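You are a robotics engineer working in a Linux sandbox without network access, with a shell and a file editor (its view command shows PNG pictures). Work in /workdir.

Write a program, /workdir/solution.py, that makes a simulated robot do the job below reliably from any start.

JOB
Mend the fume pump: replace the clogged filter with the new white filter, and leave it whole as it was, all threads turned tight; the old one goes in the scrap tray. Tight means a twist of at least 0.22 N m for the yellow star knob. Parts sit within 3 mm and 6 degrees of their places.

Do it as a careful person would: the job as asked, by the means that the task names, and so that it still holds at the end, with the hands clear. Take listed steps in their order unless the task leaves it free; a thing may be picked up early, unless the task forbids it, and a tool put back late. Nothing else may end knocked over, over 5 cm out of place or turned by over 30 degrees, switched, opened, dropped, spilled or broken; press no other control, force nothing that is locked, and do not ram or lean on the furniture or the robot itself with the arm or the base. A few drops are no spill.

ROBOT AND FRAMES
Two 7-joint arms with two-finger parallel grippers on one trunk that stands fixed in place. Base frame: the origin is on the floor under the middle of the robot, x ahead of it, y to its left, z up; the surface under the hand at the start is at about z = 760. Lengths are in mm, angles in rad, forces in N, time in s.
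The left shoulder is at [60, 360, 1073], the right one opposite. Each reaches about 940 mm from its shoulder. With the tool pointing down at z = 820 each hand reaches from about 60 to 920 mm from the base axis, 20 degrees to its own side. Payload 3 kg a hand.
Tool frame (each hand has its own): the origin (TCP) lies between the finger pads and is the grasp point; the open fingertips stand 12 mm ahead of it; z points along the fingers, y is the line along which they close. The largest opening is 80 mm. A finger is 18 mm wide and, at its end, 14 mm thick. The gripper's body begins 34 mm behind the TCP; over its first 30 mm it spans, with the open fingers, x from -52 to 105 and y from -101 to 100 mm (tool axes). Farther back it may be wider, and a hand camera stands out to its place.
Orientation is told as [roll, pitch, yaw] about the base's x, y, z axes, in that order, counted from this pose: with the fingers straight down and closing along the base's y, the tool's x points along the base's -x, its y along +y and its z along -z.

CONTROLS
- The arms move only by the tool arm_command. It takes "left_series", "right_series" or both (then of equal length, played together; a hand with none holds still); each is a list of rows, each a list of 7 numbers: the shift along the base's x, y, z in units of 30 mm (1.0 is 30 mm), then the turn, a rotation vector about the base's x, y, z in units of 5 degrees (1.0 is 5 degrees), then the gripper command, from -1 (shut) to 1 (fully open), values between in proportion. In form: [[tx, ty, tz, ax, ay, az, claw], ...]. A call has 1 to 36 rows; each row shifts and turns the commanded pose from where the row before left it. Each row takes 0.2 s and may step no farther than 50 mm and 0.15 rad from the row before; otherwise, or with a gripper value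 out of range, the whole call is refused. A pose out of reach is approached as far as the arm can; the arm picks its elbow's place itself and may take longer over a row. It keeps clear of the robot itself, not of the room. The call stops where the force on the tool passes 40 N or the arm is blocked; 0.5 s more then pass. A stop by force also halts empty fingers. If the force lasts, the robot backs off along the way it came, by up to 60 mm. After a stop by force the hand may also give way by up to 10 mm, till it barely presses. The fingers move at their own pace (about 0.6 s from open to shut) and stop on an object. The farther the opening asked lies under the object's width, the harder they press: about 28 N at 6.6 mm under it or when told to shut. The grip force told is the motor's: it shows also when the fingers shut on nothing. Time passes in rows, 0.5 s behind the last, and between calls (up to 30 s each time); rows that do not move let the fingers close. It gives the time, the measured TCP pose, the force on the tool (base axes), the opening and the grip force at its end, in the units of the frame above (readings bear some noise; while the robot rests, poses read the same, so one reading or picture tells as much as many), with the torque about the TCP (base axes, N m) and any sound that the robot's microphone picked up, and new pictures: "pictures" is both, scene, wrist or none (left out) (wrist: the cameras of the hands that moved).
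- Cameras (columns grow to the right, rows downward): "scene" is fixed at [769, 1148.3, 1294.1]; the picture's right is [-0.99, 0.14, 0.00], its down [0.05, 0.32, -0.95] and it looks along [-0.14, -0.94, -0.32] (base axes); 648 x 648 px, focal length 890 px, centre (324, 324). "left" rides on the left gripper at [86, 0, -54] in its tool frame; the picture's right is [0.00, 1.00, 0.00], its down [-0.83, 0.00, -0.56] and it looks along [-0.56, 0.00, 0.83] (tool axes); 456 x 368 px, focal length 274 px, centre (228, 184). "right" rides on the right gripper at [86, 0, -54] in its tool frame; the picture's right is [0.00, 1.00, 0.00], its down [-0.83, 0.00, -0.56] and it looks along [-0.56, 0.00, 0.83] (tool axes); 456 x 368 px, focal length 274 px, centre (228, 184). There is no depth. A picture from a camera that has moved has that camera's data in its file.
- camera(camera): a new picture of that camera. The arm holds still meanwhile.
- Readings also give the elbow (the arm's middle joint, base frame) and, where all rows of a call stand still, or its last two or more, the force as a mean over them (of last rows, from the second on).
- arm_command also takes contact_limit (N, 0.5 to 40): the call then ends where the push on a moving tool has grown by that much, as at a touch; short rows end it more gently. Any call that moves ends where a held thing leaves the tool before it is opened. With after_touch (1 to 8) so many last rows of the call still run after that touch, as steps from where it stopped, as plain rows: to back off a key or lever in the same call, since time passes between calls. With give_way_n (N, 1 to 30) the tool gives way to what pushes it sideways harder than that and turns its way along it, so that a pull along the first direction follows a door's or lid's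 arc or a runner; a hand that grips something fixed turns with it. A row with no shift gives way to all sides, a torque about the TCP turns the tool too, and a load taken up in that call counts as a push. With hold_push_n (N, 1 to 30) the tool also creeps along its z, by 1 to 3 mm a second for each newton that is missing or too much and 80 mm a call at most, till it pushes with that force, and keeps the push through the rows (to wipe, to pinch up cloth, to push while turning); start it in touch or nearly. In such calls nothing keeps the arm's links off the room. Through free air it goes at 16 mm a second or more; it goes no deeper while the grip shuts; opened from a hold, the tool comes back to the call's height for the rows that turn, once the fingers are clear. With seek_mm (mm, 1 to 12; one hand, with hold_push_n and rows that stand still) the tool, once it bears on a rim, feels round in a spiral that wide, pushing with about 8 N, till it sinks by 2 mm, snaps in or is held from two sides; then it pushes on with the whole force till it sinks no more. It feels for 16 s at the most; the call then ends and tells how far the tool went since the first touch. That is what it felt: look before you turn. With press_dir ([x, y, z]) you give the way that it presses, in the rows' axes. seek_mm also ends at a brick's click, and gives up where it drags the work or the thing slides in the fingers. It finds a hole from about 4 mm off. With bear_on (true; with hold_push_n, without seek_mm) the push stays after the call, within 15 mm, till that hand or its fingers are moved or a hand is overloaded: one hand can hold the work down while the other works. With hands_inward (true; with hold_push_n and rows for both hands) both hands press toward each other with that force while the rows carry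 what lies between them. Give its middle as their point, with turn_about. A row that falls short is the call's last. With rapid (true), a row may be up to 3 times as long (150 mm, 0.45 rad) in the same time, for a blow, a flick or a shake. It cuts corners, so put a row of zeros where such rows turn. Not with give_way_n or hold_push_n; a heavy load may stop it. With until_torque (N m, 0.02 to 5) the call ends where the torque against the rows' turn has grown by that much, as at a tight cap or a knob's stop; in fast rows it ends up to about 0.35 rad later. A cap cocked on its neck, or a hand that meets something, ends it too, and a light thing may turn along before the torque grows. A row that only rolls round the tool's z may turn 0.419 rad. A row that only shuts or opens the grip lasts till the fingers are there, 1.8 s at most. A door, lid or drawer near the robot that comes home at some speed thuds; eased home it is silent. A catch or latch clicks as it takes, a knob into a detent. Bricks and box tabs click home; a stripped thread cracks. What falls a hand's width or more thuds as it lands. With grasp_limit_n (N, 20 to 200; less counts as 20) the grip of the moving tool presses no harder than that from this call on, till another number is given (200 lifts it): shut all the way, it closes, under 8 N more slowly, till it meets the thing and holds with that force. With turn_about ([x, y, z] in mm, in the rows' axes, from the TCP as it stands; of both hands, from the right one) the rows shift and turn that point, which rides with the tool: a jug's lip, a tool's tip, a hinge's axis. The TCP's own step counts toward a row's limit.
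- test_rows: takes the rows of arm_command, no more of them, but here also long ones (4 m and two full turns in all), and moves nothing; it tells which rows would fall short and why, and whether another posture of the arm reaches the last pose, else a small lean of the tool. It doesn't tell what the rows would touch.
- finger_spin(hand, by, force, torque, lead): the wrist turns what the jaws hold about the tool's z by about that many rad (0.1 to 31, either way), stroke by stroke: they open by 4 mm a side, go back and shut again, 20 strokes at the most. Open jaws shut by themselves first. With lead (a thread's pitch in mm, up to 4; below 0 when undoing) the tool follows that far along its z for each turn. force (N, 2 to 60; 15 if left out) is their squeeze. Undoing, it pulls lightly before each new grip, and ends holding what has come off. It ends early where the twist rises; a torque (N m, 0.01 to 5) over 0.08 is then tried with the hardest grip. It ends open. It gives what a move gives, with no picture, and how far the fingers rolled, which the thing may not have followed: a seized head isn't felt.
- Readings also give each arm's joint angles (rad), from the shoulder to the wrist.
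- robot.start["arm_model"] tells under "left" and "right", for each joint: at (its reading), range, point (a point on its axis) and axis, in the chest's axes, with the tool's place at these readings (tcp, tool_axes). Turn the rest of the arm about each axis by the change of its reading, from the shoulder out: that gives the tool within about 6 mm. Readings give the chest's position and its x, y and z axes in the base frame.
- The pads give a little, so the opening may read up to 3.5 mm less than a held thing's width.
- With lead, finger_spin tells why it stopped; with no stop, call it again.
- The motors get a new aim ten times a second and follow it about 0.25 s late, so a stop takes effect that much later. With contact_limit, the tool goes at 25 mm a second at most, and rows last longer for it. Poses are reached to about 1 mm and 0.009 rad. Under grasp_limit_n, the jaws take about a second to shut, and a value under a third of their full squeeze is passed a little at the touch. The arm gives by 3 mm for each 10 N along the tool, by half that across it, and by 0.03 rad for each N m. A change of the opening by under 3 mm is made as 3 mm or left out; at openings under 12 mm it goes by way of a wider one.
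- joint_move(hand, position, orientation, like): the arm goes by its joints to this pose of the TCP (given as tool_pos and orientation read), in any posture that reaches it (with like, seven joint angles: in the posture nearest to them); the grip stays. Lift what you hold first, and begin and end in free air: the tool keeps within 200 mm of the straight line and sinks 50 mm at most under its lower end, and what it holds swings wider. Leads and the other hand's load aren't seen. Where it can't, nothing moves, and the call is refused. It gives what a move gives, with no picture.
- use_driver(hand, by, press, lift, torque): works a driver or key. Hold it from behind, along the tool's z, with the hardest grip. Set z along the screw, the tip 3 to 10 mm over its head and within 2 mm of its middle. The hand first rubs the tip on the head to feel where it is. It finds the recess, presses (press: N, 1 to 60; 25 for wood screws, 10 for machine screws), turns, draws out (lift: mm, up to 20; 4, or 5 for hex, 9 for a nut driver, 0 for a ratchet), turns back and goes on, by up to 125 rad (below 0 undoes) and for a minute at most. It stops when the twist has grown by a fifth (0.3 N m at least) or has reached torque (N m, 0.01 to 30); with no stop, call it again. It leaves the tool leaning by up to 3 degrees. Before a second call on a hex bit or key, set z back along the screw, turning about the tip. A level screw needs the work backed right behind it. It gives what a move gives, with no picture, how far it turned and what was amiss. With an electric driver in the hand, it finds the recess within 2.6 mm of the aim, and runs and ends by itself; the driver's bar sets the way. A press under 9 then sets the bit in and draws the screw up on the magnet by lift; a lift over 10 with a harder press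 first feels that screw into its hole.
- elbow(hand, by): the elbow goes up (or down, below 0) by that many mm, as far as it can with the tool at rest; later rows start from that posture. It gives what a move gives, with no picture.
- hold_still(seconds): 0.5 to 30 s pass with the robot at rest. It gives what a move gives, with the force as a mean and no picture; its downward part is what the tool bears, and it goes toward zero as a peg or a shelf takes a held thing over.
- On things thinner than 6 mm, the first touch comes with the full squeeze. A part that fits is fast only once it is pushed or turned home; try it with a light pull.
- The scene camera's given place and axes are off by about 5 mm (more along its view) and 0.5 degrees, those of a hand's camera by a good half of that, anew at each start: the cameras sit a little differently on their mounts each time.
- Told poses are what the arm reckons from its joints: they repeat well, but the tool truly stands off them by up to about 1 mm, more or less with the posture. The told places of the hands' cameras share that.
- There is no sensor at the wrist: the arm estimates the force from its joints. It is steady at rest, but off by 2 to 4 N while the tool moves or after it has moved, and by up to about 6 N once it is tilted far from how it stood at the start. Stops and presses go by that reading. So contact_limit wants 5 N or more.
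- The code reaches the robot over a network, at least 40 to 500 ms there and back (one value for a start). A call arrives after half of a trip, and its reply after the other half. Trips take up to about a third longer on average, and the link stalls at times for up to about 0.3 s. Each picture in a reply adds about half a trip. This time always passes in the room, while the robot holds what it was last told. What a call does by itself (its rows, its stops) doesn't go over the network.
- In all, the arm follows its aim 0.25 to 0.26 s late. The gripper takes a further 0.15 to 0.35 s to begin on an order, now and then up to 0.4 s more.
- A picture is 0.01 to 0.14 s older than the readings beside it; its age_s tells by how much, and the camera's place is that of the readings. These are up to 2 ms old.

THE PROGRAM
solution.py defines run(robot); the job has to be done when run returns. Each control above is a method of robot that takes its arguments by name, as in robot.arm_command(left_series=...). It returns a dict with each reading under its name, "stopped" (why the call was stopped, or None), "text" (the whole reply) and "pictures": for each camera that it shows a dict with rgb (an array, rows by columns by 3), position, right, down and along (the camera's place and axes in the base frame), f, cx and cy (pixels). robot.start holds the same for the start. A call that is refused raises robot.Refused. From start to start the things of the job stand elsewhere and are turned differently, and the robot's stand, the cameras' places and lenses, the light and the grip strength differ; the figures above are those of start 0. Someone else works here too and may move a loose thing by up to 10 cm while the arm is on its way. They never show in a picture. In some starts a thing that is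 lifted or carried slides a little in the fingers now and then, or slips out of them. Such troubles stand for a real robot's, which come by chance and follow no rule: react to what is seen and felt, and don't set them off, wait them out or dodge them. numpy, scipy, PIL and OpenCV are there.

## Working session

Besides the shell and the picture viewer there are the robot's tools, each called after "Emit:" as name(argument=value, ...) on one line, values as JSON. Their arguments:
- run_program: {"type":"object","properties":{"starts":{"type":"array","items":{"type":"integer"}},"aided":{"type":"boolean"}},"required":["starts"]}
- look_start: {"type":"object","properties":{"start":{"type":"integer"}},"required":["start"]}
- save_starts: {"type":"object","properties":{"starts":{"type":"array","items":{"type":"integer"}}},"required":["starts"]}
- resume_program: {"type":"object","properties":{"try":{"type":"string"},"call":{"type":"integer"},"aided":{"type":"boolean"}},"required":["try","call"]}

Start 0 reads:
time_s: 0.0
left_tool_pos: [472.3, 230.8, 1132.8]
left_orientation: [0.002, 0.002, 0.0]
left_force: [0.0, 0.0, 0.0]
left_ft_torque: [0.0, 0.0, 0.0]
left_finger_gap: 80.0
left_grip_force: 0.0
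left_joint angles: [0.14, -0.396, 0.145, 2.32, 0.058, 1.218, 0.253]
left_elbow: [11.7, 355.1, 1395.8]
right_tool_pos: [655.9, -232.2, 1105.0]
right_orientation: [0.0, -0.002, -0.001]
right_force: [0.0, 0.0, 0.0]
right_ft_torque: [0.0, 0.0, 0.0]
right_finger_gap: 80.0
right_grip_force: 0.1
right_joint angles: [0.131, 0.164, 0.086, 1.77, -0.014, 1.206, 0.222]
right_elbow: [191.1, -336.1, 1370.9]
chest position: [-0.1, 0.1, 1073.0]
chest axes: [[1.0, -0.0002, 0.0], [0.0002, 1.0, 0.0], [0.0, 0.0, 1.0]]
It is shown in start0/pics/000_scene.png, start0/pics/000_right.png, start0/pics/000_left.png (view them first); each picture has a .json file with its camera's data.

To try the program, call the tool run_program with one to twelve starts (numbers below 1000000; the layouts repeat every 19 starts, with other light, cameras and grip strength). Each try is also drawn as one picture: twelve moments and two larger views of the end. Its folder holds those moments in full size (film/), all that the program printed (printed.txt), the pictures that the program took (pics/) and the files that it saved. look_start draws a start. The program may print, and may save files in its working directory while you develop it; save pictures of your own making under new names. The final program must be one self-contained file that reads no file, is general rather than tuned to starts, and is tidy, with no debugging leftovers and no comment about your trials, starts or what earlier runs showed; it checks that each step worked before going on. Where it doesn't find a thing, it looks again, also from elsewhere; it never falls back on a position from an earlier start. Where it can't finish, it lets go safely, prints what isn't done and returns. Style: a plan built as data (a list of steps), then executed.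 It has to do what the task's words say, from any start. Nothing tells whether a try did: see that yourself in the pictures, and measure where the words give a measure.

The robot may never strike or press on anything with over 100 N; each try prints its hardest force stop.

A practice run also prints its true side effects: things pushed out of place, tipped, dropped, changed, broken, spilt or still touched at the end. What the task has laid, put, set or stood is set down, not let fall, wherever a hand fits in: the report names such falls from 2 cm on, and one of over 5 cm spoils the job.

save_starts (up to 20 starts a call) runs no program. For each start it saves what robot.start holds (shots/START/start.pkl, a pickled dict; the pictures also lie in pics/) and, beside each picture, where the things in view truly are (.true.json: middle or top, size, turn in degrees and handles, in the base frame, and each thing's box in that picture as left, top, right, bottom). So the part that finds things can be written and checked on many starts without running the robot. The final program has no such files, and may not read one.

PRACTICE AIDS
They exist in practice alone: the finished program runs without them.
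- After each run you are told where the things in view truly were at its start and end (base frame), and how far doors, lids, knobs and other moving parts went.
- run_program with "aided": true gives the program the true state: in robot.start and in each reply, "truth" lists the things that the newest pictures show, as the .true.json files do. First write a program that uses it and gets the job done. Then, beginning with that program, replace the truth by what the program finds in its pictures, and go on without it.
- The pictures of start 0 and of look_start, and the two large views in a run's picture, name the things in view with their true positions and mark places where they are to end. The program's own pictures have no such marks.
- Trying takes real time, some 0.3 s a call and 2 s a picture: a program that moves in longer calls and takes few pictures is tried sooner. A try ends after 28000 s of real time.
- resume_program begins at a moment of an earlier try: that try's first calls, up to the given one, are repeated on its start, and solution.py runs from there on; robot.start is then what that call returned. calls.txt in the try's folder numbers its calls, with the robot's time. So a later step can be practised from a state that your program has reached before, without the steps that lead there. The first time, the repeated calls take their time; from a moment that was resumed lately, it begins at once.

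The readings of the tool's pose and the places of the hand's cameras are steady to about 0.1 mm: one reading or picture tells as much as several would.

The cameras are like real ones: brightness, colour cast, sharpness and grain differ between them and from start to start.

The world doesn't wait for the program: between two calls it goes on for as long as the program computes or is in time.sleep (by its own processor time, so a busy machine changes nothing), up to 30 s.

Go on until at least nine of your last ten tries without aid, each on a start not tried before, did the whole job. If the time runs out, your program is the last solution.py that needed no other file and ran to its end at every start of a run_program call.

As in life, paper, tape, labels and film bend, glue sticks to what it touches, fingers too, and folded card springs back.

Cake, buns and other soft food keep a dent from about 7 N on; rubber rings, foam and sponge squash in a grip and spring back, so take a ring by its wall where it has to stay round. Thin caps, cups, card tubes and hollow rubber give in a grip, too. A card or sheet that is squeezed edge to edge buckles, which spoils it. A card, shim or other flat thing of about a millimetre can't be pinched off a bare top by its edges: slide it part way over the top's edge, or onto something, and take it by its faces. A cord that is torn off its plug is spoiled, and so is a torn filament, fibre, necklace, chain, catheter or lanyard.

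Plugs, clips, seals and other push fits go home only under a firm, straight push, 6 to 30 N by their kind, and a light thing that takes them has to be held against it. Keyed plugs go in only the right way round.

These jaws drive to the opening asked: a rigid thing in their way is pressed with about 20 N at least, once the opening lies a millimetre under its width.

```bash
cd /workdir; ls -laR . | head -50; cat start0/pics/*.json; nproc; python3 -c "import cv2, scipy, numpy; print(cv2.__version__, scipy.__version__, numpy.__version__)"; pip list 2>/dev/null
```

```text
.:
total 16
drwxr-xr-x  4 agent agent 4096 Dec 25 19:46 .
drwxr-xr-x 22 root  root  4096 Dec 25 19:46 ..
drwxr-xr-x  2 agent agent 4096 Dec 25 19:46 pics
drwxr-xr-x  3 agent agent 4096 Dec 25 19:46 start0

./pics:
total 8
drwxr-xr-x 2 agent agent 4096 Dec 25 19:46 .
drwxr-xr-x 4 agent agent 4096 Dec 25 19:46 ..

./start0:
total 12
drwxr-xr-x 3 agent agent 4096 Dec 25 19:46 .
drwxr-xr-x 4 agent agent 4096 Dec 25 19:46 ..
drwxr-xr-x 2 agent agent 4096 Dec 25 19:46 pics

./start0/pics:
total 1084
drwxr-xr-x 2 agent agent   4096 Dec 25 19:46 .
drwxr-xr-x 3 agent agent   4096 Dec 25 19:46 ..
-rw-r--r-- 1 agent agent    193 Jan  1  1970 000_left.json
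-rw-r--r-- 1 agent agent 223181 Jan  1  1970 000_left.png
-rw-r--r-- 1 agent agent    196 Jan  1  1970 000_right.json
-rw-r--r-- 1 agent agent 250970 Jan  1  1970 000_right.png
-rw-r--r-- 1 agent agent    195 Jan  1  1970 000_scene.json
-rw-r--r-- 1 agent agent 606934 Jan  1  1970 000_scene.png
{"position": [386.4, 230.2, 1186.2], "right": [0.0005, 1.0, 0.0006], "down": [0.8277, -0.0008, 0.5612], "along": [0.5612, 0.0002, -0.8277], "f": 274.2, "cx": 228.0, "cy": 184.0, "age_s": 0.048}{"position": [569.3, -232.1, 1158.5], "right": [0.0011, 1.0, -0.0001], "down": [0.8263, -0.0009, 0.5632], "along": [0.5632, -0.0006, -0.8263], "f": 274.2, "cx": 228.0, "cy": 184.0, "age_s": 0.027}{"position": [769.0, 1148.3, 1294.1], "right": [-0.9895, 0.1448, 0.0], "down": [0.0467, 0.3192, -0.9465], "along": [-0.137, -0.9366, -0.3226], "f": 890.2, "cx": 324.0, "cy": 324.0, "age_s": 0.07}2
4.12.0 1.16.1 2.3.5
```

View /workdir/start0/pics/000_scene.png

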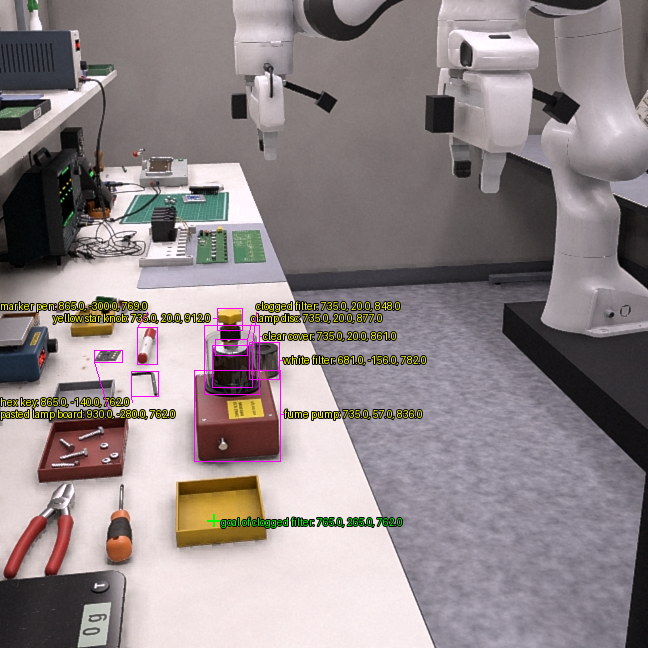

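View /workdir/start0/pics/000_right.png

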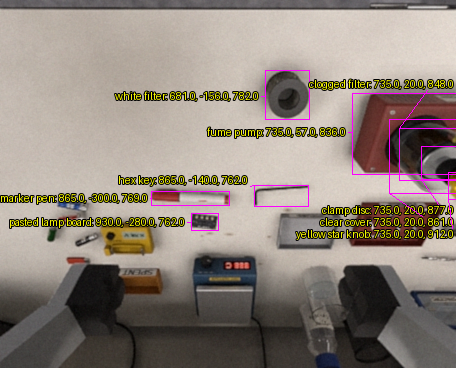

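View /workdir/start0/pics/000_left.png

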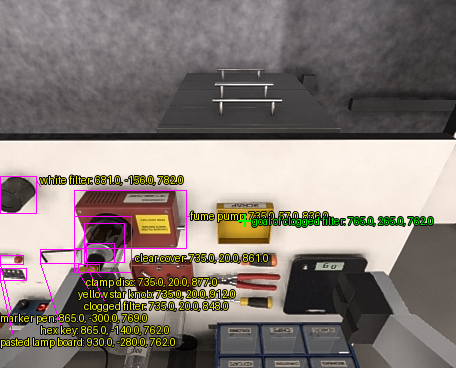

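Emit:
save_starts(starts=[0,1,2,3,4,5,6,7,8,9,10,11,12,13,14,15,16,17,18])

```text
shots/0: start.pkl, pics/000_scene.true.json, pics/000_right.true.json, pics/000_left.true.json
shots/1: start.pkl, pics/000_scene.true.json, pics/000_right.true.json, pics/000_left.true.json
shots/2: start.pkl, pics/000_scene.true.json, pics/000_right.true.json, pics/000_left.true.json
shots/3: start.pkl, pics/000_scene.true.json, pics/000_right.true.json, pics/000_left.true.json
shots/4: start.pkl, pics/000_scene.true.json, pics/000_right.true.json, pics/000_left.true.json
shots/5: start.pkl, pics/000_scene.true.json, pics/000_right.true.json, pics/000_left.true.json
shots/6: start.pkl, pics/000_scene.true.json, pics/000_right.true.json, pics/000_left.true.json
shots/7: start.pkl, pics/000_scene.true.json, pics/000_right.true.json, pics/000_left.true.json
shots/8: start.pkl, pics/000_scene.true.json, pics/000_right.true.json, pics/000_left.true.json
shots/9: start.pkl, pics/000_scene.true.json, pics/000_right.true.json, pics/000_left.true.json
shots/10: start.pkl, pics/000_scene.true.json, pics/000_right.true.json, pics/000_left.true.json
shots/11: start.pkl, pics/000_scene.true.json, pics/000_right.true.json, pics/000_left.true.json
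shots/12: start.pkl, pics/000_scene.true.json, pics/000_right.true.json, pics/000_left.true.json
shots/13: start.pkl, pics/000_scene.true.json, pics/000_right.true.json, pics/000_left.true.json
shots/14: start.pkl, pics/000_scene.true.json, pics/000_right.true.json, pics/000_left.true.json
shots/15: start.pkl, pics/000_scene.true.json, pics/000_right.true.json, pics/000_left.true.json
shots/16: start.pkl, pics/000_scene.true.json, pics/000_right.true.json, pics/000_left.true.json
shots/17: start.pkl, pics/000_scene.true.json, pics/000_right.true.json, pics/000_left.true.json
shots/18: start.pkl, pics/000_scene.true.json, pics/000_right.true.json, pics/000_left.true.json
```

```bash
cd /workdir; ls shots/0 shots/0/pics; cat shots/0/pics/000_scene.true.json; echo; python3 -c "
import pickle
s=pickle.load(open('shots/0/start.pkl','rb'))
for k,v in s.items():
    if k!='pictures': print(k, v)
print({k:(list(v.keys())) for k,v in s['pictures'].items()})
"
```

```text
shots/0:
pics
start.pkl

shots/0/pics:
000_left.json
000_left.png
000_left.true.json
000_right.json
000_right.png
000_right.true.json
000_scene.json
000_scene.png
000_scene.true.json
{"time_s": 0.0, "things": [{"name": "white filter", "centre": [681.0, -156.0, 782.0], "size": [52.0, 52.0, 44.0], "yaw": 121.0, "tilt": 0, "foot_top_z": [760.0, 804.0], "box": [249, 342, 279, 379]}, {"name": "clamp disc", "centre": [735.0, 20.0, 877.0], "size": [44.0, 44.0, 14.0], "yaw": -90.0, "tilt": 0, "foot_top_z": [870.0, 884.0], "box": [215, 339, 247, 355]}, {"name": "clear cover", "centre": [735.0, 20.0, 861.0], "size": [72.0, 72.0, 81.0], "yaw": -90.0, "tilt": 0, "foot_top_z": [820.0, 901.0], "box": [204, 325, 259, 394]}, {"name": "yellow star knob", "centre": [735.0, 20.0, 912.0], "size": [36.0, 32.0, 22.0], "yaw": -90.0,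 "tilt": 0, "foot_top_z": [901.0, 923.0], "box": [217, 308, 242, 330]}, {"name": "clogged filter", "centre": [735.0, 20.0, 848.0], "size": [52.0, 52.0, 44.0], "yaw": -90.0, "tilt": 0, "foot_top_z": [826.0, 870.0], "box": [212, 345, 252, 387]}, {"name": "scrap tray", "top": [765.0, 265.0, 762.0], "size": [102.0, 88.0], "yaw": -90.0}, {"name": "marker pen", "centre": [865.0, -300.0, 769.0], "size": [135.0, 20.0, 18.0], "yaw": -94.0, "tilt": 0, "foot_top_z": [760.0, 778.0], "box": [137, 327, 157, 364]}, {"name": "hex key", "centre": [865.0, -140.0, 762.0], "size": [95.0, 36.0, 5.0], "yaw": -85.0, "tilt": 0, "foot_top_z": [760.0, 765.0], "handles": [[849.0, -132.0, 762.0]], "box": [131, 371, 158, 396]}, {"name": "fume pump", "centre": [735.0, 57.0, 836.0], "size": [184.0, 104.0, 151.0], "yaw": -90.0, "tilt": 0, "foot_top_z": [760.0, 911.0], "box": [194, 370, 280, 461]}, {"name": "pasted lamp board", "centre": [930.0, -280.0, 762.0], "size": [50.0, 36.0, 4.0], "yaw": -98.0, "tilt": 0, "foot_top_z": [760.0, 764.0], "box": [94, 350, 122, 362]}]}
stopped None
text time_s: 0.0
left_tool_pos: [472.3, 230.8, 1132.8]
left_orientation: [0.002, 0.002, 0.0]
left_force: [0.0, 0.0, 0.0]
left_ft_torque: [0.0, 0.0, 0.0]
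left_finger_gap: 80.0
left_grip_force: 0.0
left_joint angles: [0.14, -0.396, 0.145, 2.32, 0.058, 1.218, 0.253]
left_elbow: [11.7, 355.1, 1395.8]
right_tool_pos: [655.9, -232.2, 1105.0]
right_orientation: [0.0, -0.002, -0.001]
right_force: [0.0, 0.0, 0.0]
right_ft_torque: [0.0, 0.0, 0.0]
right_finger_gap: 80.0
right_grip_force: 0.1
right_joint angles: [0.131, 0.164, 0.086, 1.77, -0.014, 1.206, 0.222]
right_elbow: [191.1, -336.1, 1370.9]
chest position: [-0.1, 0.1, 1073.0]
chest axes: [[1.0, -0.0002, 0.0], [0.0002, 1.0, 0.0], [0.0, 0.0, 1.0]]
time_s 0.0
left_tool_pos [472.3, 230.8, 1132.8]
left_orientation [0.002, 0.002, 0.0]
left_force [0.0, 0.0, 0.0]
left_ft_torque [0.0, 0.0, 0.0]
left_finger_gap 80.0
left_grip_force 0.0
left_joint angles [0.14, -0.396, 0.145, 2.32, 0.058, 1.218, 0.253]
left_elbow [11.7, 355.1, 1395.8]
right_tool_pos [655.9, -232.2, 1105.0]
right_orientation [0.0, -0.002, -0.001]
right_force [0.0, 0.0, 0.0]
right_ft_torque [0.0, 0.0, 0.0]
right_finger_gap 80.0
right_grip_force 0.1
right_joint angles [0.131, 0.164, 0.086, 1.77, -0.014, 1.206, 0.222]
right_elbow [191.1, -336.1, 1370.9]
chest position [-0.1, 0.1, 1073.0]
chest axes [[1.0, -0.0002, 0.0], [0.0002, 1.0, 0.0], [0.0, 0.0, 1.0]]
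arm_model {'left': {'at': [0.1405, -0.39654, 0.14434, 2.31884, 0.05829, 1.21754, 0.25307], 'range': [[-2.86234, 2.86234], [-1.72788, 1.72788], [-2.86234, 2.86234], [0.10472, 3.03687], [-2.86234, 2.86234], [-0.57596, 3.12414], [-3.64774, 2.07694]], 'point': [[60.0, 360.0, 0.0], [60.0, 360.0, 0.0], [-60.8, 377.1, 291.5], [12.1, 354.8, 323.0], [387.2, 252.7, 266.8], [387.2, 252.7, 266.8], [472.2, 230.8, 159.7]], 'axis': [[0.0, 0.0, -1.0], [0.14, 0.9902, 0.0], [0.3824, -0.054, -0.9224], [0.2699, 0.9613, 0.0556], [-0.9078, 0.2348, 0.3474], [0.2508, 0.968, 0.0009], [0.0012, -0.0013, 1.0]], 'slides': [False, False, False, False, False, False, False], 'tcp': [472.1, 230.9, 59.7], 'tool_axes': [[-1.0, 0.0003, 0.0012], [0.0003, 1.0, 0.0013], [-0.0012, 0.0013, -1.0]]}, 'right': {'at': [0.1316, 0.16458, 0.0857, 1.76994, -0.01466, 1.20637, 0.22235], 'range': [[-2.86234, 2.86234], [-1.72788, 1.72788], [-2.86234, 2.86234], [0.10472, 3.03687], [-2.86234, 2.86234], [-0.57596, 3.12414], [-3.64774, 2.07694]], 'point': [[60.0, -360.0, 0.0], [60.0, -360.0, 0.0], [111.3, -353.2, 311.7], [190.8, -335.6, 298.3], [569.8, -251.5, 238.9], [569.8, -251.5, 238.9], [655.8, -232.1, 132.0]], 'axis': [[0.0, 0.0, 1.0], [-0.1312, 0.9914, 0.0], [0.1625, 0.0215, 0.9865], [-0.2145, 0.9766, 0.014], [0.9119, 0.2053, -0.3553], [-0.2196, 0.9756, 0.0003], [0.0011, 0.0005, -1.0]], 'slides': [False, False, False, False, False, False, False], 'tcp': [655.9, -232.0, 32.0], 'tool_axes': [[-1.0, 0.001, -0.0011], [0.001, 1.0, 0.0005], [0.0011, 0.0005, -1.0]]}}
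{'scene': ['position', 'right', 'down', 'along', 'f', 'cx', 'cy', 'age_s', 'rgb'], 'right': ['position', 'right', 'down', 'along', 'f', 'cx', 'cy', 'age_s', 'rgb'], 'left': ['position', 'right', 'down', 'along', 'f', 'cx', 'cy', 'age_s', 'rgb']}
```

```bash
cd /workdir; mkdir -p tmp; python3 -c "
from PIL import Image
ims=[Image.open(f'shots/{i}/pics/000_scene.png') for i in range(19)]
for k in range(0,19,6):
    sub=ims[k:k+6]
    W=Image.new('RGB',(648*3,648*2))
    for j,im in enumerate(sub): W.paste(im,((j%3)*648,(j//3)*648))
    W.save(f'tmp/scenes{k}.png')
"
```

```text
(no output)
```

View /workdir/tmp/scenes0.png

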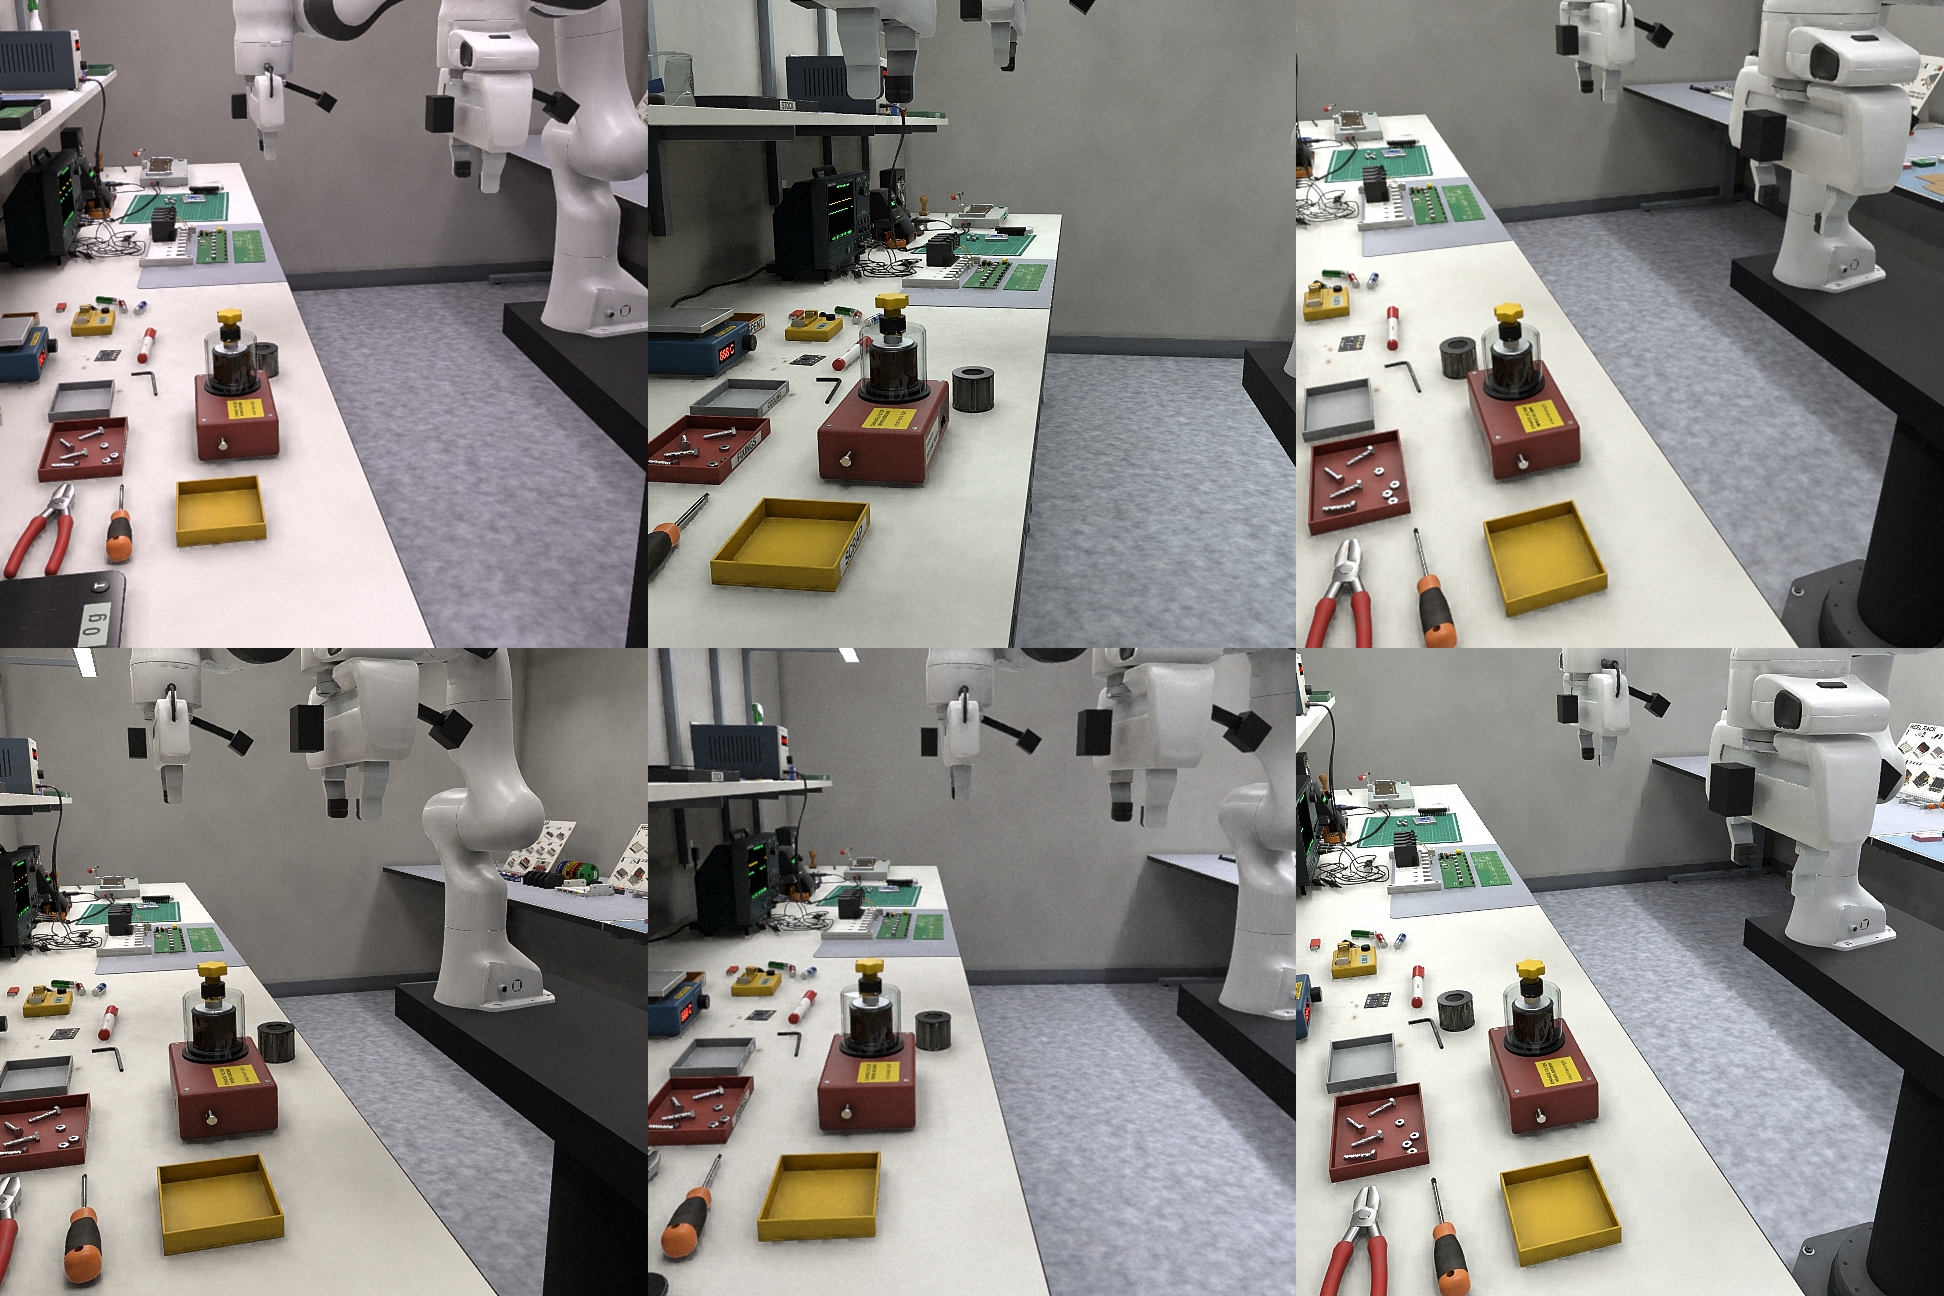

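```bash
cd /workdir; python3 -c "
import json,pickle
for i in range(19):
    T={}
    for c in ['scene','left','right']:
        for t in json.load(open(f'shots/{i}/pics/000_{c}.true.json'))['things']: T[t['name']]=t
    s=pickle.load(open(f'shots/{i}/start.pkl','rb'))
    print(i, 'L',s['left_tool_pos'],'R',s['right_tool_pos'], 'cam',s['pictures']['scene']['position'], s['chest position'])
    for n,t in T.items():
        if n in('fume pump','white filter','scrap tray','yellow star knob', 'clogged filter') or i<0: print('    ',n,t.get('centre',t.get('top')),t['size'],t['yaw'],t.get('foot_top_z'))
    print('    ', [n for n in T if n not in('fume pump','white filter','scrap tray','yellow star knob','clogged filter','clamp disc','clear cover')])
"
```

```text
0 L [472.3, 230.8, 1132.8] R [655.9, -232.2, 1105.0] cam [ 769.  1148.3 1294.1] [-0.1, 0.1, 1073.0]
     white filter [681.0, -156.0, 782.0] [52.0, 52.0, 44.0] 121.0 [760.0, 804.0]
     yellow star knob [735.0, 20.0, 912.0] [36.0, 32.0, 22.0] -90.0 [901.0, 923.0]
     clogged filter [735.0, 20.0, 848.0] [52.0, 52.0, 44.0] -90.0 [826.0, 870.0]
     scrap tray [765.0, 265.0, 762.0] [102.0, 88.0] -90.0 None
     fume pump [735.0, 57.0, 836.0] [184.0, 104.0, 151.0] -90.0 [760.0, 911.0]
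     ['marker pen', 'hex key', 'pasted lamp board']
1 L [567.7, 330.1, 1123.1] R [534.6, -191.7, 1174.9] cam [ 451.1  851.5 1089.5] [-0.0, 0.1, 1073.1]
     white filter [564.0, -106.0, 782.0] [52.0, 52.0, 44.0] 4.0 [760.0, 804.0]
     yellow star knob [635.0, 20.0, 912.0] [36.0, 32.0, 22.0] -90.0 [901.0, 923.0]
     clogged filter [635.0, 20.0, 848.0] [52.0, 52.0, 44.0] -90.0 [826.0, 870.0]
     scrap tray [665.0, 265.0, 770.0] [110.0, 96.0, 20.0] -90.0 [760.0, 780.0]
     fume pump [635.0, 57.0, 836.0] [184.0, 104.0, 151.0] -90.0 [760.0, 911.0]
     ['parts scale tare button', 'cross screwdriver', 'pliers']
2 L [519.2, 213.6, 1095.9] R [550.7, -233.5, 1138.6] cam [ 873.1  710.1 1269.4] [0.0, -0.1, 1072.8]
     white filter [783.0, -185.0, 782.0] [52.0, 52.0, 44.0] -103.0 [760.0, 804.0]
     yellow star knob [735.0, -30.0, 912.0] [36.0, 32.0, 22.0] -90.0 [901.0, 923.0]
     clogged filter [735.0, -30.0, 848.0] [52.0, 52.0, 44.0] -90.0 [826.0, 870.0]
     scrap tray [765.0, 215.0, 770.0] [110.0, 96.0, 20.0] -90.0 [760.0, 780.0]
     fume pump [735.0, 7.0, 836.0] [184.0, 104.0, 151.0] -90.0 [760.0, 911.0]
     []
3 L [475.3, 203.2, 1100.9] R [608.6, -167.1, 1114.4] cam [ 673.5  824.3 1106.1] [0.2, -0.0, 1072.9]
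     white filter [489.0, -95.0, 782.0] [52.0, 52.0, 44.0] 102.0 [760.0, 804.0]
     yellow star knob [585.0, 20.0, 912.0] [36.0, 32.0, 22.0] -90.0 [901.0, 923.0]
     clogged filter [585.0, 20.0, 848.0] [52.0, 52.0, 44.0] -90.0 [826.0, 870.0]
     scrap tray [615.0, 265.0, 770.0] [110.0, 96.0, 20.0] -90.0 [760.0, 780.0]
     fume pump [585.0, 57.0, 836.0] [184.0, 104.0, 151.0] -90.0 [760.0, 911.0]
     ['hex key', 'marker pen', 'cooling tray', 'pasted lamp board', 'cross screwdriver', 'reflow plate dial', 'bolt', 'nut']
4 L [488.2, 217.9, 1105.0] R [618.8, -160.3, 1113.8] cam [ 688.   846.6 1128.8] [-0.1, -0.1, 1073.0]
     white filter [657.0, -131.0, 782.0] [52.0, 52.0, 44.0] 168.0 [760.0, 804.0]
     yellow star knob [735.0, 20.0, 912.0] [36.0, 32.0, 22.0] -90.0 [901.0, 923.0]
     clogged filter [735.0, 20.0, 848.0] [52.0, 52.0, 44.0] -90.0 [826.0, 870.0]
     scrap tray [765.0, 265.0, 770.0] [110.0, 96.0, 20.0] -90.0 [760.0, 780.0]
     fume pump [735.0, 57.0, 836.0] [184.0, 104.0, 151.0] -90.0 [760.0, 911.0]
     ['hex key', 'marker pen']
5 L [575.6, 284.7, 1104.7] R [579.5, -218.5, 1134.1] cam [ 870.1  772.4 1251.1] [0.0, 0.1, 1072.9]
     white filter [817.0, -163.0, 782.0] [52.0, 52.0, 44.0] -50.0 [760.0, 804.0]
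     yellow star knob [735.0, 20.0, 912.0] [36.0, 32.0, 22.0] -90.0 [901.0, 923.0]
     clogged filter [735.0, 20.0, 848.0] [52.0, 52.0, 44.0] -90.0 [826.0, 870.0]
     scrap tray [765.0, 265.0, 770.0] [110.0, 96.0, 20.0] -90.0 [760.0, 780.0]
     fume pump [735.0, 57.0, 836.0] [184.0, 104.0, 151.0] -90.0 [760.0, 911.0]
     ['cross screwdriver']
6 L [499.4, 200.3, 1126.5] R [509.1, -216.0, 1128.8] cam [ 139.7 -526.  1203.5] [0.1, -0.1, 1072.8]
     white filter [729.0, -105.0, 782.0] [52.0, 52.0, 44.0] 22.0 [760.0, 804.0]
     yellow star knob [735.0, 20.0, 912.0] [36.0, 32.0, 22.0] -90.0 [901.0, 923.0]
     clogged filter [735.0, 20.0, 848.0] [52.0, 52.0, 44.0] -90.0 [826.0, 870.0]
     scrap tray [765.0, 265.0, 762.0] [102.0, 88.0] -90.0 None
     fume pump [735.0, 57.0, 836.0] [184.0, 104.0, 151.0] -90.0 [760.0, 911.0]
     []
7 L [576.0, 274.5, 1150.1] R [537.2, -267.7, 1098.4] cam [  48.5 -627.6 1121. ] [0.2, 0.0, 1073.0]
     white filter [658.0, -251.0, 782.0] [52.0, 52.0, 44.0] 43.0 [760.0, 804.0]
     yellow star knob [635.0, 20.0, 912.0] [36.0, 32.0, 22.0] -90.0 [901.0, 923.0]
     clogged filter [635.0, 20.0, 848.0] [52.0, 52.0, 44.0] -90.0 [826.0, 870.0]
     scrap tray [665.0, 265.0, 770.0] [110.0, 96.0, 20.0] -90.0 [760.0, 780.0]
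     fume pump [635.0, 57.0, 836.0] [184.0, 104.0, 151.0] -90.0 [760.0, 911.0]
     ['marker pen', 'hex key', 'sticky notes', 'cross screwdriver', 'parts scale tare button', 'pasted lamp board']
8 L [598.5, 271.3, 1172.4] R [543.4, -264.1, 1107.6] cam [ 715.6  783.2 1258.2] [-0.1, 0.1, 1073.1]
     white filter [733.0, -190.0, 782.0] [52.0, 52.0, 44.0] 110.0 [760.0, 804.0]
     yellow star knob [685.0, 20.0, 912.0] [36.0, 32.0, 22.0] -90.0 [901.0, 923.0]
     clogged filter [685.0, 20.0, 848.0] [52.0, 52.0, 44.0] -90.0 [826.0, 870.0]
     scrap tray [715.0, 265.0, 770.0] [110.0, 96.0, 20.0] -90.0 [760.0, 780.0]
     fume pump [685.0, 57.0, 836.0] [184.0, 104.0, 151.0] -90.0 [760.0, 911.0]
     ['marker pen', 'hex key']
9 L [489.1, 272.4, 1087.1] R [596.6, -226.7, 1101.0] cam [ 197.4 -534.6 1276. ] [0.1, -0.1, 1073.0]
     white filter [784.0, -102.0, 782.0] [52.0, 52.0, 44.0] -153.0 [760.0, 804.0]
     yellow star knob [785.0, 20.0, 912.0] [36.0, 32.0, 22.0] -90.0 [901.0, 923.0]
     clogged filter [785.0, 20.0, 848.0] [52.0, 52.0, 44.0] -90.0 [826.0, 870.0]
     scrap tray [815.0, 265.0, 762.0] [102.0, 88.0] -90.0 None
     []
10 L [492.6, 194.6, 1096.6] R [529.4, -270.2, 1096.9] cam [ 663.5  715.2 1250.6] [0.1, 0.1, 1073.1]
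     white filter [692.0, -257.0, 782.0] [52.0, 52.0, 44.0] -141.0 [760.0, 804.0]
     yellow star knob [785.0, -80.0, 912.0] [36.0, 32.0, 22.0] -90.0 [901.0, 923.0]
     clogged filter [785.0, -80.0, 848.0] [52.0, 52.0, 44.0] -90.0 [826.0, 870.0]
     scrap tray [815.0, 165.0, 762.0] [102.0, 88.0] -90.0 None
     []
11 L [617.4, 238.5, 1114.7] R [550.9, -303.3, 1118.8] cam [  122.7 -1069.2  1155.4] [-0.0, 0.0, 1073.0]
     white filter [641.0, -216.0, 782.0] [52.0, 52.0, 44.0] -8.0 [760.0, 804.0]
     yellow star knob [635.0, -80.0, 912.0] [36.0, 32.0, 22.0] -90.0 [901.0, 923.0]
     clogged filter [635.0, -80.0, 848.0] [52.0, 52.0, 44.0] -90.0 [826.0, 870.0]
     scrap tray [665.0, 165.0, 770.0] [110.0, 96.0, 20.0] -90.0 [760.0, 780.0]
     fume pump [635.0, -43.0, 836.0] [184.0, 104.0, 151.0] -90.0 [760.0, 911.0]
     ['sticky notes', 'parts scale tare button', 'cross screwdriver', 'insulating tape', 'hex key', 'pliers', 'marker pen']
12 L [671.8, 153.5, 1110.8] R [515.0, -336.1, 1179.3] cam [  258.4 -1136.5  1183.5] [0.0, 0.1, 1073.2]
     white filter [774.0, -230.0, 782.0] [52.0, 52.0, 44.0] 152.0 [760.0, 804.0]
     yellow star knob [735.0, -80.0, 912.0] [36.0, 32.0, 22.0] -90.0 [901.0, 923.0]
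     clogged filter [735.0, -80.0, 848.0] [52.0, 52.0, 44.0] -90.0 [826.0, 870.0]
     scrap tray [765.0, 165.0, 770.0] [110.0, 96.0, 20.0] -90.0 [760.0, 780.0]
     fume pump [735.0, -43.0, 836.0] [184.0, 104.0, 151.0] -90.0 [760.0, 911.0]
     ['cross screwdriver', 'parts scale tare button', 'sticky notes', 'pliers', 'nut']
13 L [590.2, 340.0, 1145.4] R [584.5, -207.4, 1138.1] cam [ 620.2  812.4 1275.2] [0.1, -0.1, 1072.9]
     white filter [798.0, -163.0, 782.0] [52.0, 52.0, 44.0] 11.0 [760.0, 804.0]
     yellow star knob [735.0, 20.0, 912.0] [36.0, 32.0, 22.0] -90.0 [901.0, 923.0]
     clogged filter [735.0, 20.0, 848.0] [52.0, 52.0, 44.0] -90.0 [826.0, 870.0]
     scrap tray [765.0, 265.0, 770.0] [110.0, 96.0, 20.0] -90.0 [760.0, 780.0]
     []
14 L [507.2, 180.1, 1092.4] R [520.5, -270.0, 1143.9] cam [ 104.2 -577.3 1295.1] [-0.0, 0.1, 1072.9]
     white filter [632.0, -142.0, 782.0] [52.0, 52.0, 44.0] 171.0 [760.0, 804.0]
     yellow star knob [685.0, -30.0, 912.0] [36.0, 32.0, 22.0] -90.0 [901.0, 923.0]
     clogged filter [685.0, -30.0, 848.0] [52.0, 52.0, 44.0] -90.0 [826.0, 870.0]
     scrap tray [715.0, 215.0, 770.0] [110.0, 96.0, 20.0] -90.0 [760.0, 780.0]
     fume pump [685.0, 7.0, 836.0] [184.0, 104.0, 151.0] -90.0 [760.0, 911.0]
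     []
15 L [560.8, 227.9, 1127.1] R [556.0, -309.9, 1119.7] cam [ 103.4 -552.5 1290.6] [0.1, 0.0, 1073.0]
     white filter [694.0, -210.0, 782.0] [52.0, 52.0, 44.0] 64.0 [760.0, 804.0]
     yellow star knob [735.0, -80.0, 912.0] [36.0, 32.0, 22.0] -90.0 [901.0, 923.0]
     clogged filter [735.0, -80.0, 848.0] [52.0, 52.0, 44.0] -90.0 [826.0, 870.0]
     scrap tray [765.0, 165.0, 770.0] [110.0, 96.0, 20.0] -90.0 [760.0, 780.0]
     []
16 L [631.9, 260.3, 1076.0] R [614.7, -308.1, 1184.8] cam [ 126.8 -660.2 1256.5] [-0.0, 0.0, 1072.9]
     white filter [658.0, -195.0, 782.0] [52.0, 52.0, 44.0] 65.0 [760.0, 804.0]
     yellow star knob [635.0, -30.0, 912.0] [36.0, 32.0, 22.0] -90.0 [901.0, 923.0]
     clogged filter [635.0, -30.0, 848.0] [52.0, 52.0, 44.0] -90.0 [826.0, 870.0]
     scrap tray [665.0, 215.0, 770.0] [110.0, 96.0, 20.0] -90.0 [760.0, 780.0]
     fume pump [635.0, 7.0, 836.0] [184.0, 104.0, 151.0] -90.0 [760.0, 911.0]
     ['cross screwdriver', 'parts scale tare button', 'sticky notes', 'pliers', 'nut', 'insulating tape']
17 L [482.2, 184.2, 1154.2] R [549.5, -155.0, 1152.8] cam [1046.6 1099.  1167.8] [0.0, -0.1, 1073.0]
     white filter [732.0, -111.0, 782.0] [52.0, 52.0, 44.0] -152.0 [760.0, 804.0]
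     yellow star knob [685.0, 20.0, 912.0] [36.0, 32.0, 22.0] -90.0 [901.0, 923.0]
     clogged filter [685.0, 20.0, 848.0] [52.0, 52.0, 44.0] -90.0 [826.0, 870.0]
     scrap tray [715.0, 265.0, 762.0] [102.0, 88.0] -90.0 None
     fume pump [685.0, 57.0, 836.0] [184.0, 104.0, 151.0] -90.0 [760.0, 911.0]
     []
18 L [484.6, 208.5, 1128.6] R [541.6, -195.4, 1158.6] cam [ 725.2  828.8 1142.2] [-0.2, -0.0, 1072.9]
     white filter [657.0, -217.0, 782.0] [52.0, 52.0, 44.0] 6.0 [760.0, 804.0]
     yellow star knob [735.0, 20.0, 912.0] [36.0, 32.0, 22.0] -90.0 [901.0, 923.0]
     clogged filter [735.0, 20.0, 848.0] [52.0, 52.0, 44.0] -90.0 [826.0, 870.0]
     scrap tray [765.0, 265.0, 762.0] [102.0, 88.0] -90.0 None
     fume pump [735.0, 57.0, 836.0] [184.0, 104.0, 151.0] -90.0 [760.0, 911.0]
     []
```

```bash
cd /workdir; python3 -c "
from PIL import Image
import json
W=Image.new('RGB',(1800,1200))
for j,i in enumerate([1,3,6,7,9,14]):
    im=Image.open(f'shots/{i}/pics/000_scene.png')
    T={t['name']:t for t in json.load(open(f'shots/{i}/pics/000_scene.true.json'))['things']}
    b=T['clear cover']['box']; cx=(b[0]+b[2])//2; cy=(b[1]+b[3])//2
    W.paste(im.crop((cx-100,cy-70,cx+100,cy+130)).resize((600,600),Image.LANCZOS),((j%3)*600,(j//3)*600))
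W.save('tmp/z.png')
"
```

```text
(no output)
```

View /workdir/tmp/z.png

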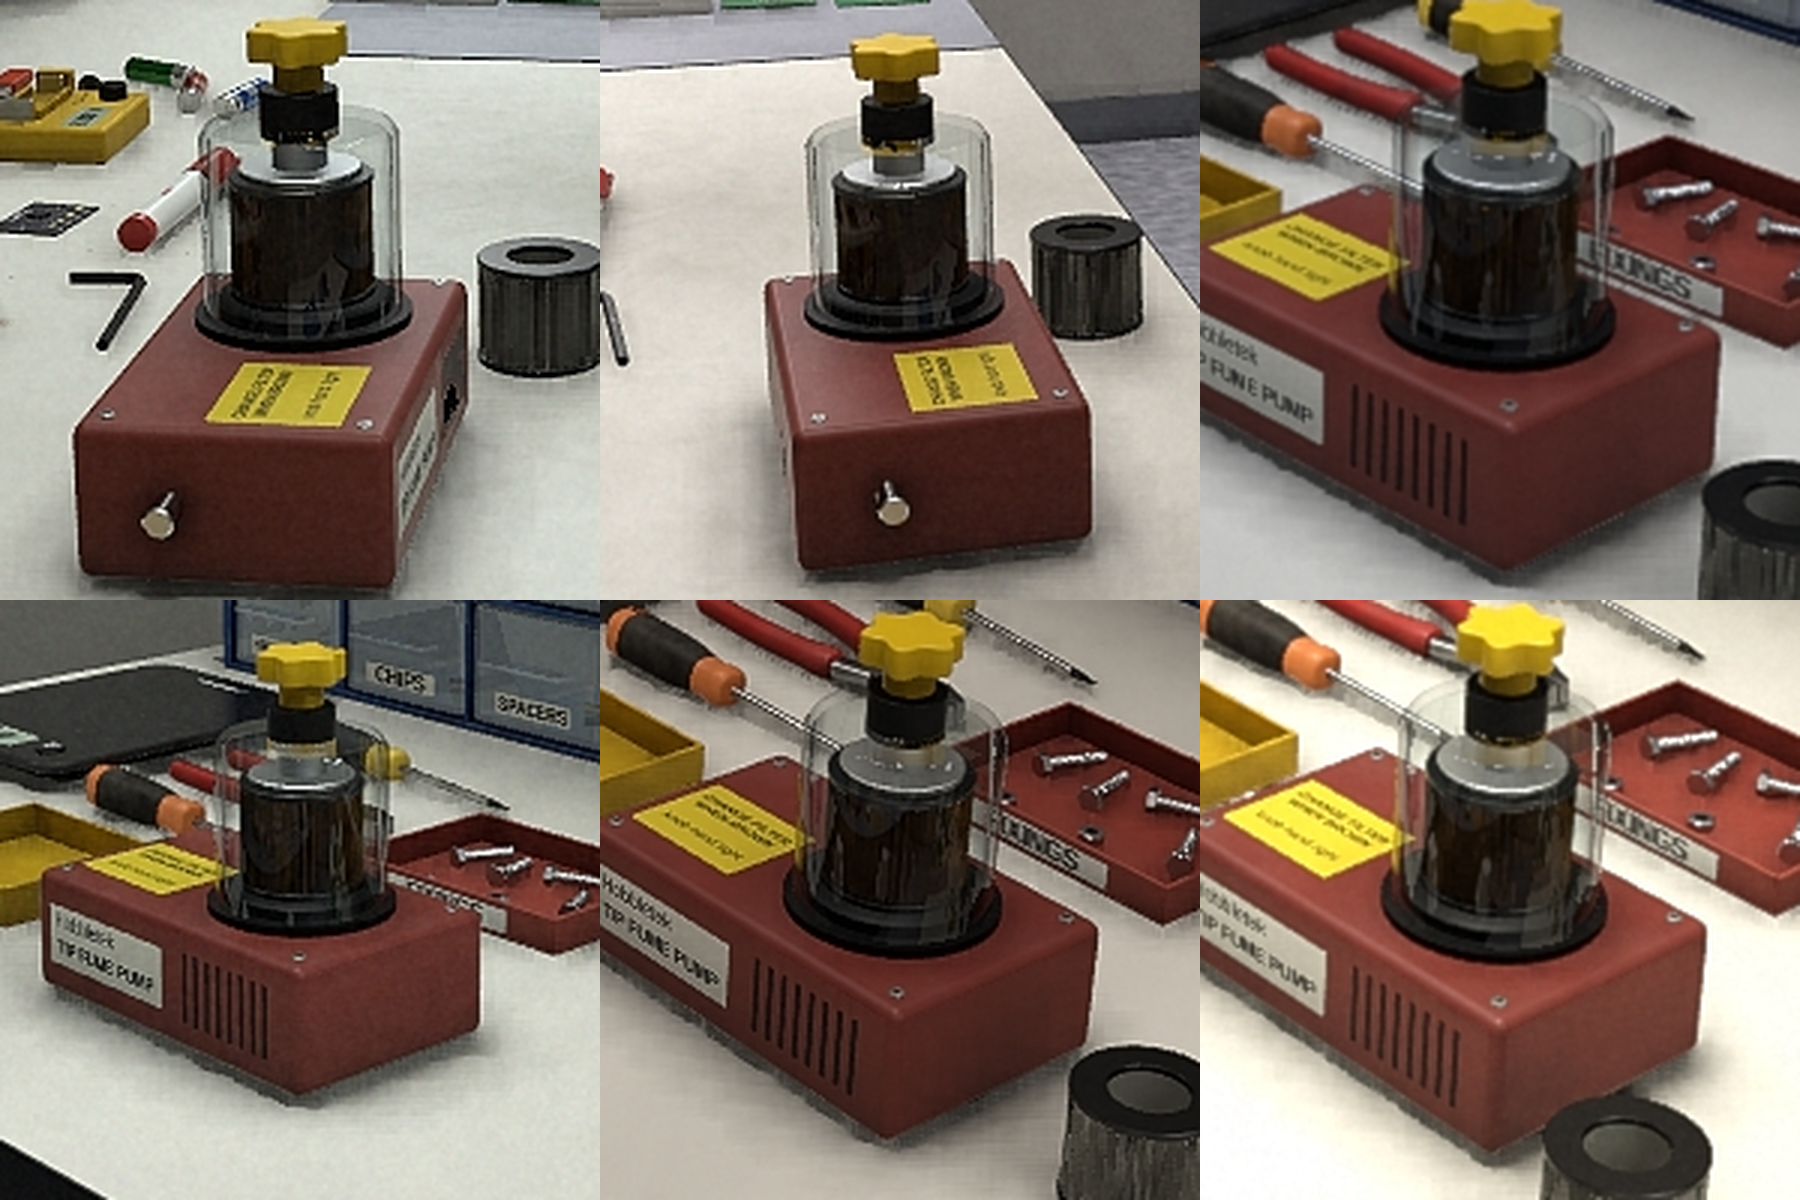

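```bash
mkdir -p /workdir/dev; cd /workdir; cat > dev/lib0.py <<'EOF'
import numpy as np, pickle, json
from scipy.spatial.transform import Rotation as Rot
R0 = np.diag([-1.0, 1.0, -1.0])
def rpy2R(o): return Rot.from_euler('xyz', o).as_matrix() @ R0
def R2rpy(R): return Rot.from_matrix(R @ R0).as_euler('xyz')
def tool(yaw=0.0, lean=0.0):
    return Rot.from_euler('z', yaw, degrees=True).as_matrix() @ Rot.from_euler('y', -lean, degrees=True).as_matrix() @ R0
class Bot:
    def __init__(s, robot):
        s.r = robot; s.st = dict(robot.start); s.grip = {h: (1.0 if s.st[h+'_finger_gap']>78 or s.st[h+'_grip_force']<3 else -1.0) for h in ('left','right')}; s.truth = {}
        s.take(robot.start)
    def take(s, r):
        s.st.update(r); s.last = r
        t = r.get('truth')
        if t:
            if isinstance(t, dict): t = t.get('things', t)
            for x in t: s.truth[x['name']] = x
        return r
    def pos(s, h): return np.array(s.st[h + '_tool_pos'], float)
    def R(s, h): return rpy2R(s.st[h + '_orientation'])
    def show(s, h, tag=''):
        st = s.st
        print(f"[{st['time_s']:.1f}] {tag} {h} p={st[h+'_tool_pos']} o={st[h+'_orientation']} F={st[h+'_force']} T={st[h+'_ft_torque']} gap={st[h+'_finger_gap']} gf={st[h+'_grip_force']} q={st[h+'_joint angles']} stop={s.last.get('stopped')}")
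    def move(s, h, p=None, R=None, gap=None, step=30.0, pics='none', hold=0, **kw):
        p0, Ra = s.pos(h), s.R(h)
        p = p0 if p is None else np.array(p, float); R = Ra if R is None else R
        if gap is not None: s.grip[h] = float(np.clip(gap / 40 - 1, -1, 1))
        d = p - p0; w = Rot.from_matrix(R @ Ra.T).as_rotvec()
        n = int(max(1, np.ceil(np.linalg.norm(d) / step), np.ceil(np.linalg.norm(w) / 0.12)))
        rows = [list(d / n / 30) + list(np.degrees(w) / n / 5) + [s.grip[h]]] * n + [[0]*6+[s.grip[h]]]*hold
        rows = [[float(x) for x in r] for r in rows]
        for i in range(0, len(rows), 36):
            r = s.take(s.r.arm_command(**{h + '_series': rows[i:i + 36]}, pictures=pics if i + 36 >= len(rows) else 'none', **kw))
            if r['stopped']: break
        return r
    def jaws(s, h, gap, **kw):
        s.grip[h] = float(np.clip(gap / 40 - 1, -1, 1))
        return s.take(s.r.arm_command(**{h + '_series': [[0]*6+[s.grip[h]]]}, pictures='none', **kw))
    def pic(s, c): return s.take(s.r.camera(camera=c))
    def tr(s, *names):
        for n in names: print('   TRUE', {k: v for k, v in s.truth.get(n, {}).items() if k != 'box'})
EOF
cat > dev/e1.py <<'EOF'
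def run(robot):
    b = Bot(robot)
    print(type(robot.start.get('truth')), robot.start.get('truth'))
    k = np.array(b.truth['yellow star knob']['centre'])
    h = 'right'
    yaw = 30
    for dz in (150, 80, 40):
        b.move(h, k + [0, 0, dz], tool(yaw), pics='wrist'); b.show(h, 'above')
    print(b.last['text'])
    print(b.last.keys())
    # side views
    u = np.array([np.cos(np.radians(yaw)), np.sin(np.radians(yaw)), 0])
    b.move(h, k - 60*u + [0, 0, 30], tool(yaw, 20), pics='wrist'); b.show(h, 'side')
    b.move(h, k - 60*u + [0, 0, 0], tool(yaw, 45), pics='both'); b.show(h, 'side')
    b.move(h, k - 60*u + [0, 0, 40], tool(yaw, 20)); b.show(h, 'side')
    b.move(h, k + [0, 0, 50], tool(0)); b.show(h, 'above')
    b.move(h, k + [0, 0, 12], tool(0), step=10, pics='both'); b.show(h, 'at')
    b.jaws(h, 0); b.show(h, 'shut'); print(b.last['text'])
    for i in range(8):
        r = b.take(robot.finger_spin(hand=h, by=-3.0, force=20, lead=-1.25))
        print(r['text']); b.show(h, 'spin')
        b.pic('scene'); b.tr('yellow star knob', 'fume pump')
EOF
cat dev/lib0.py dev/e1.py > solution.py
```

```text
(no output)
```

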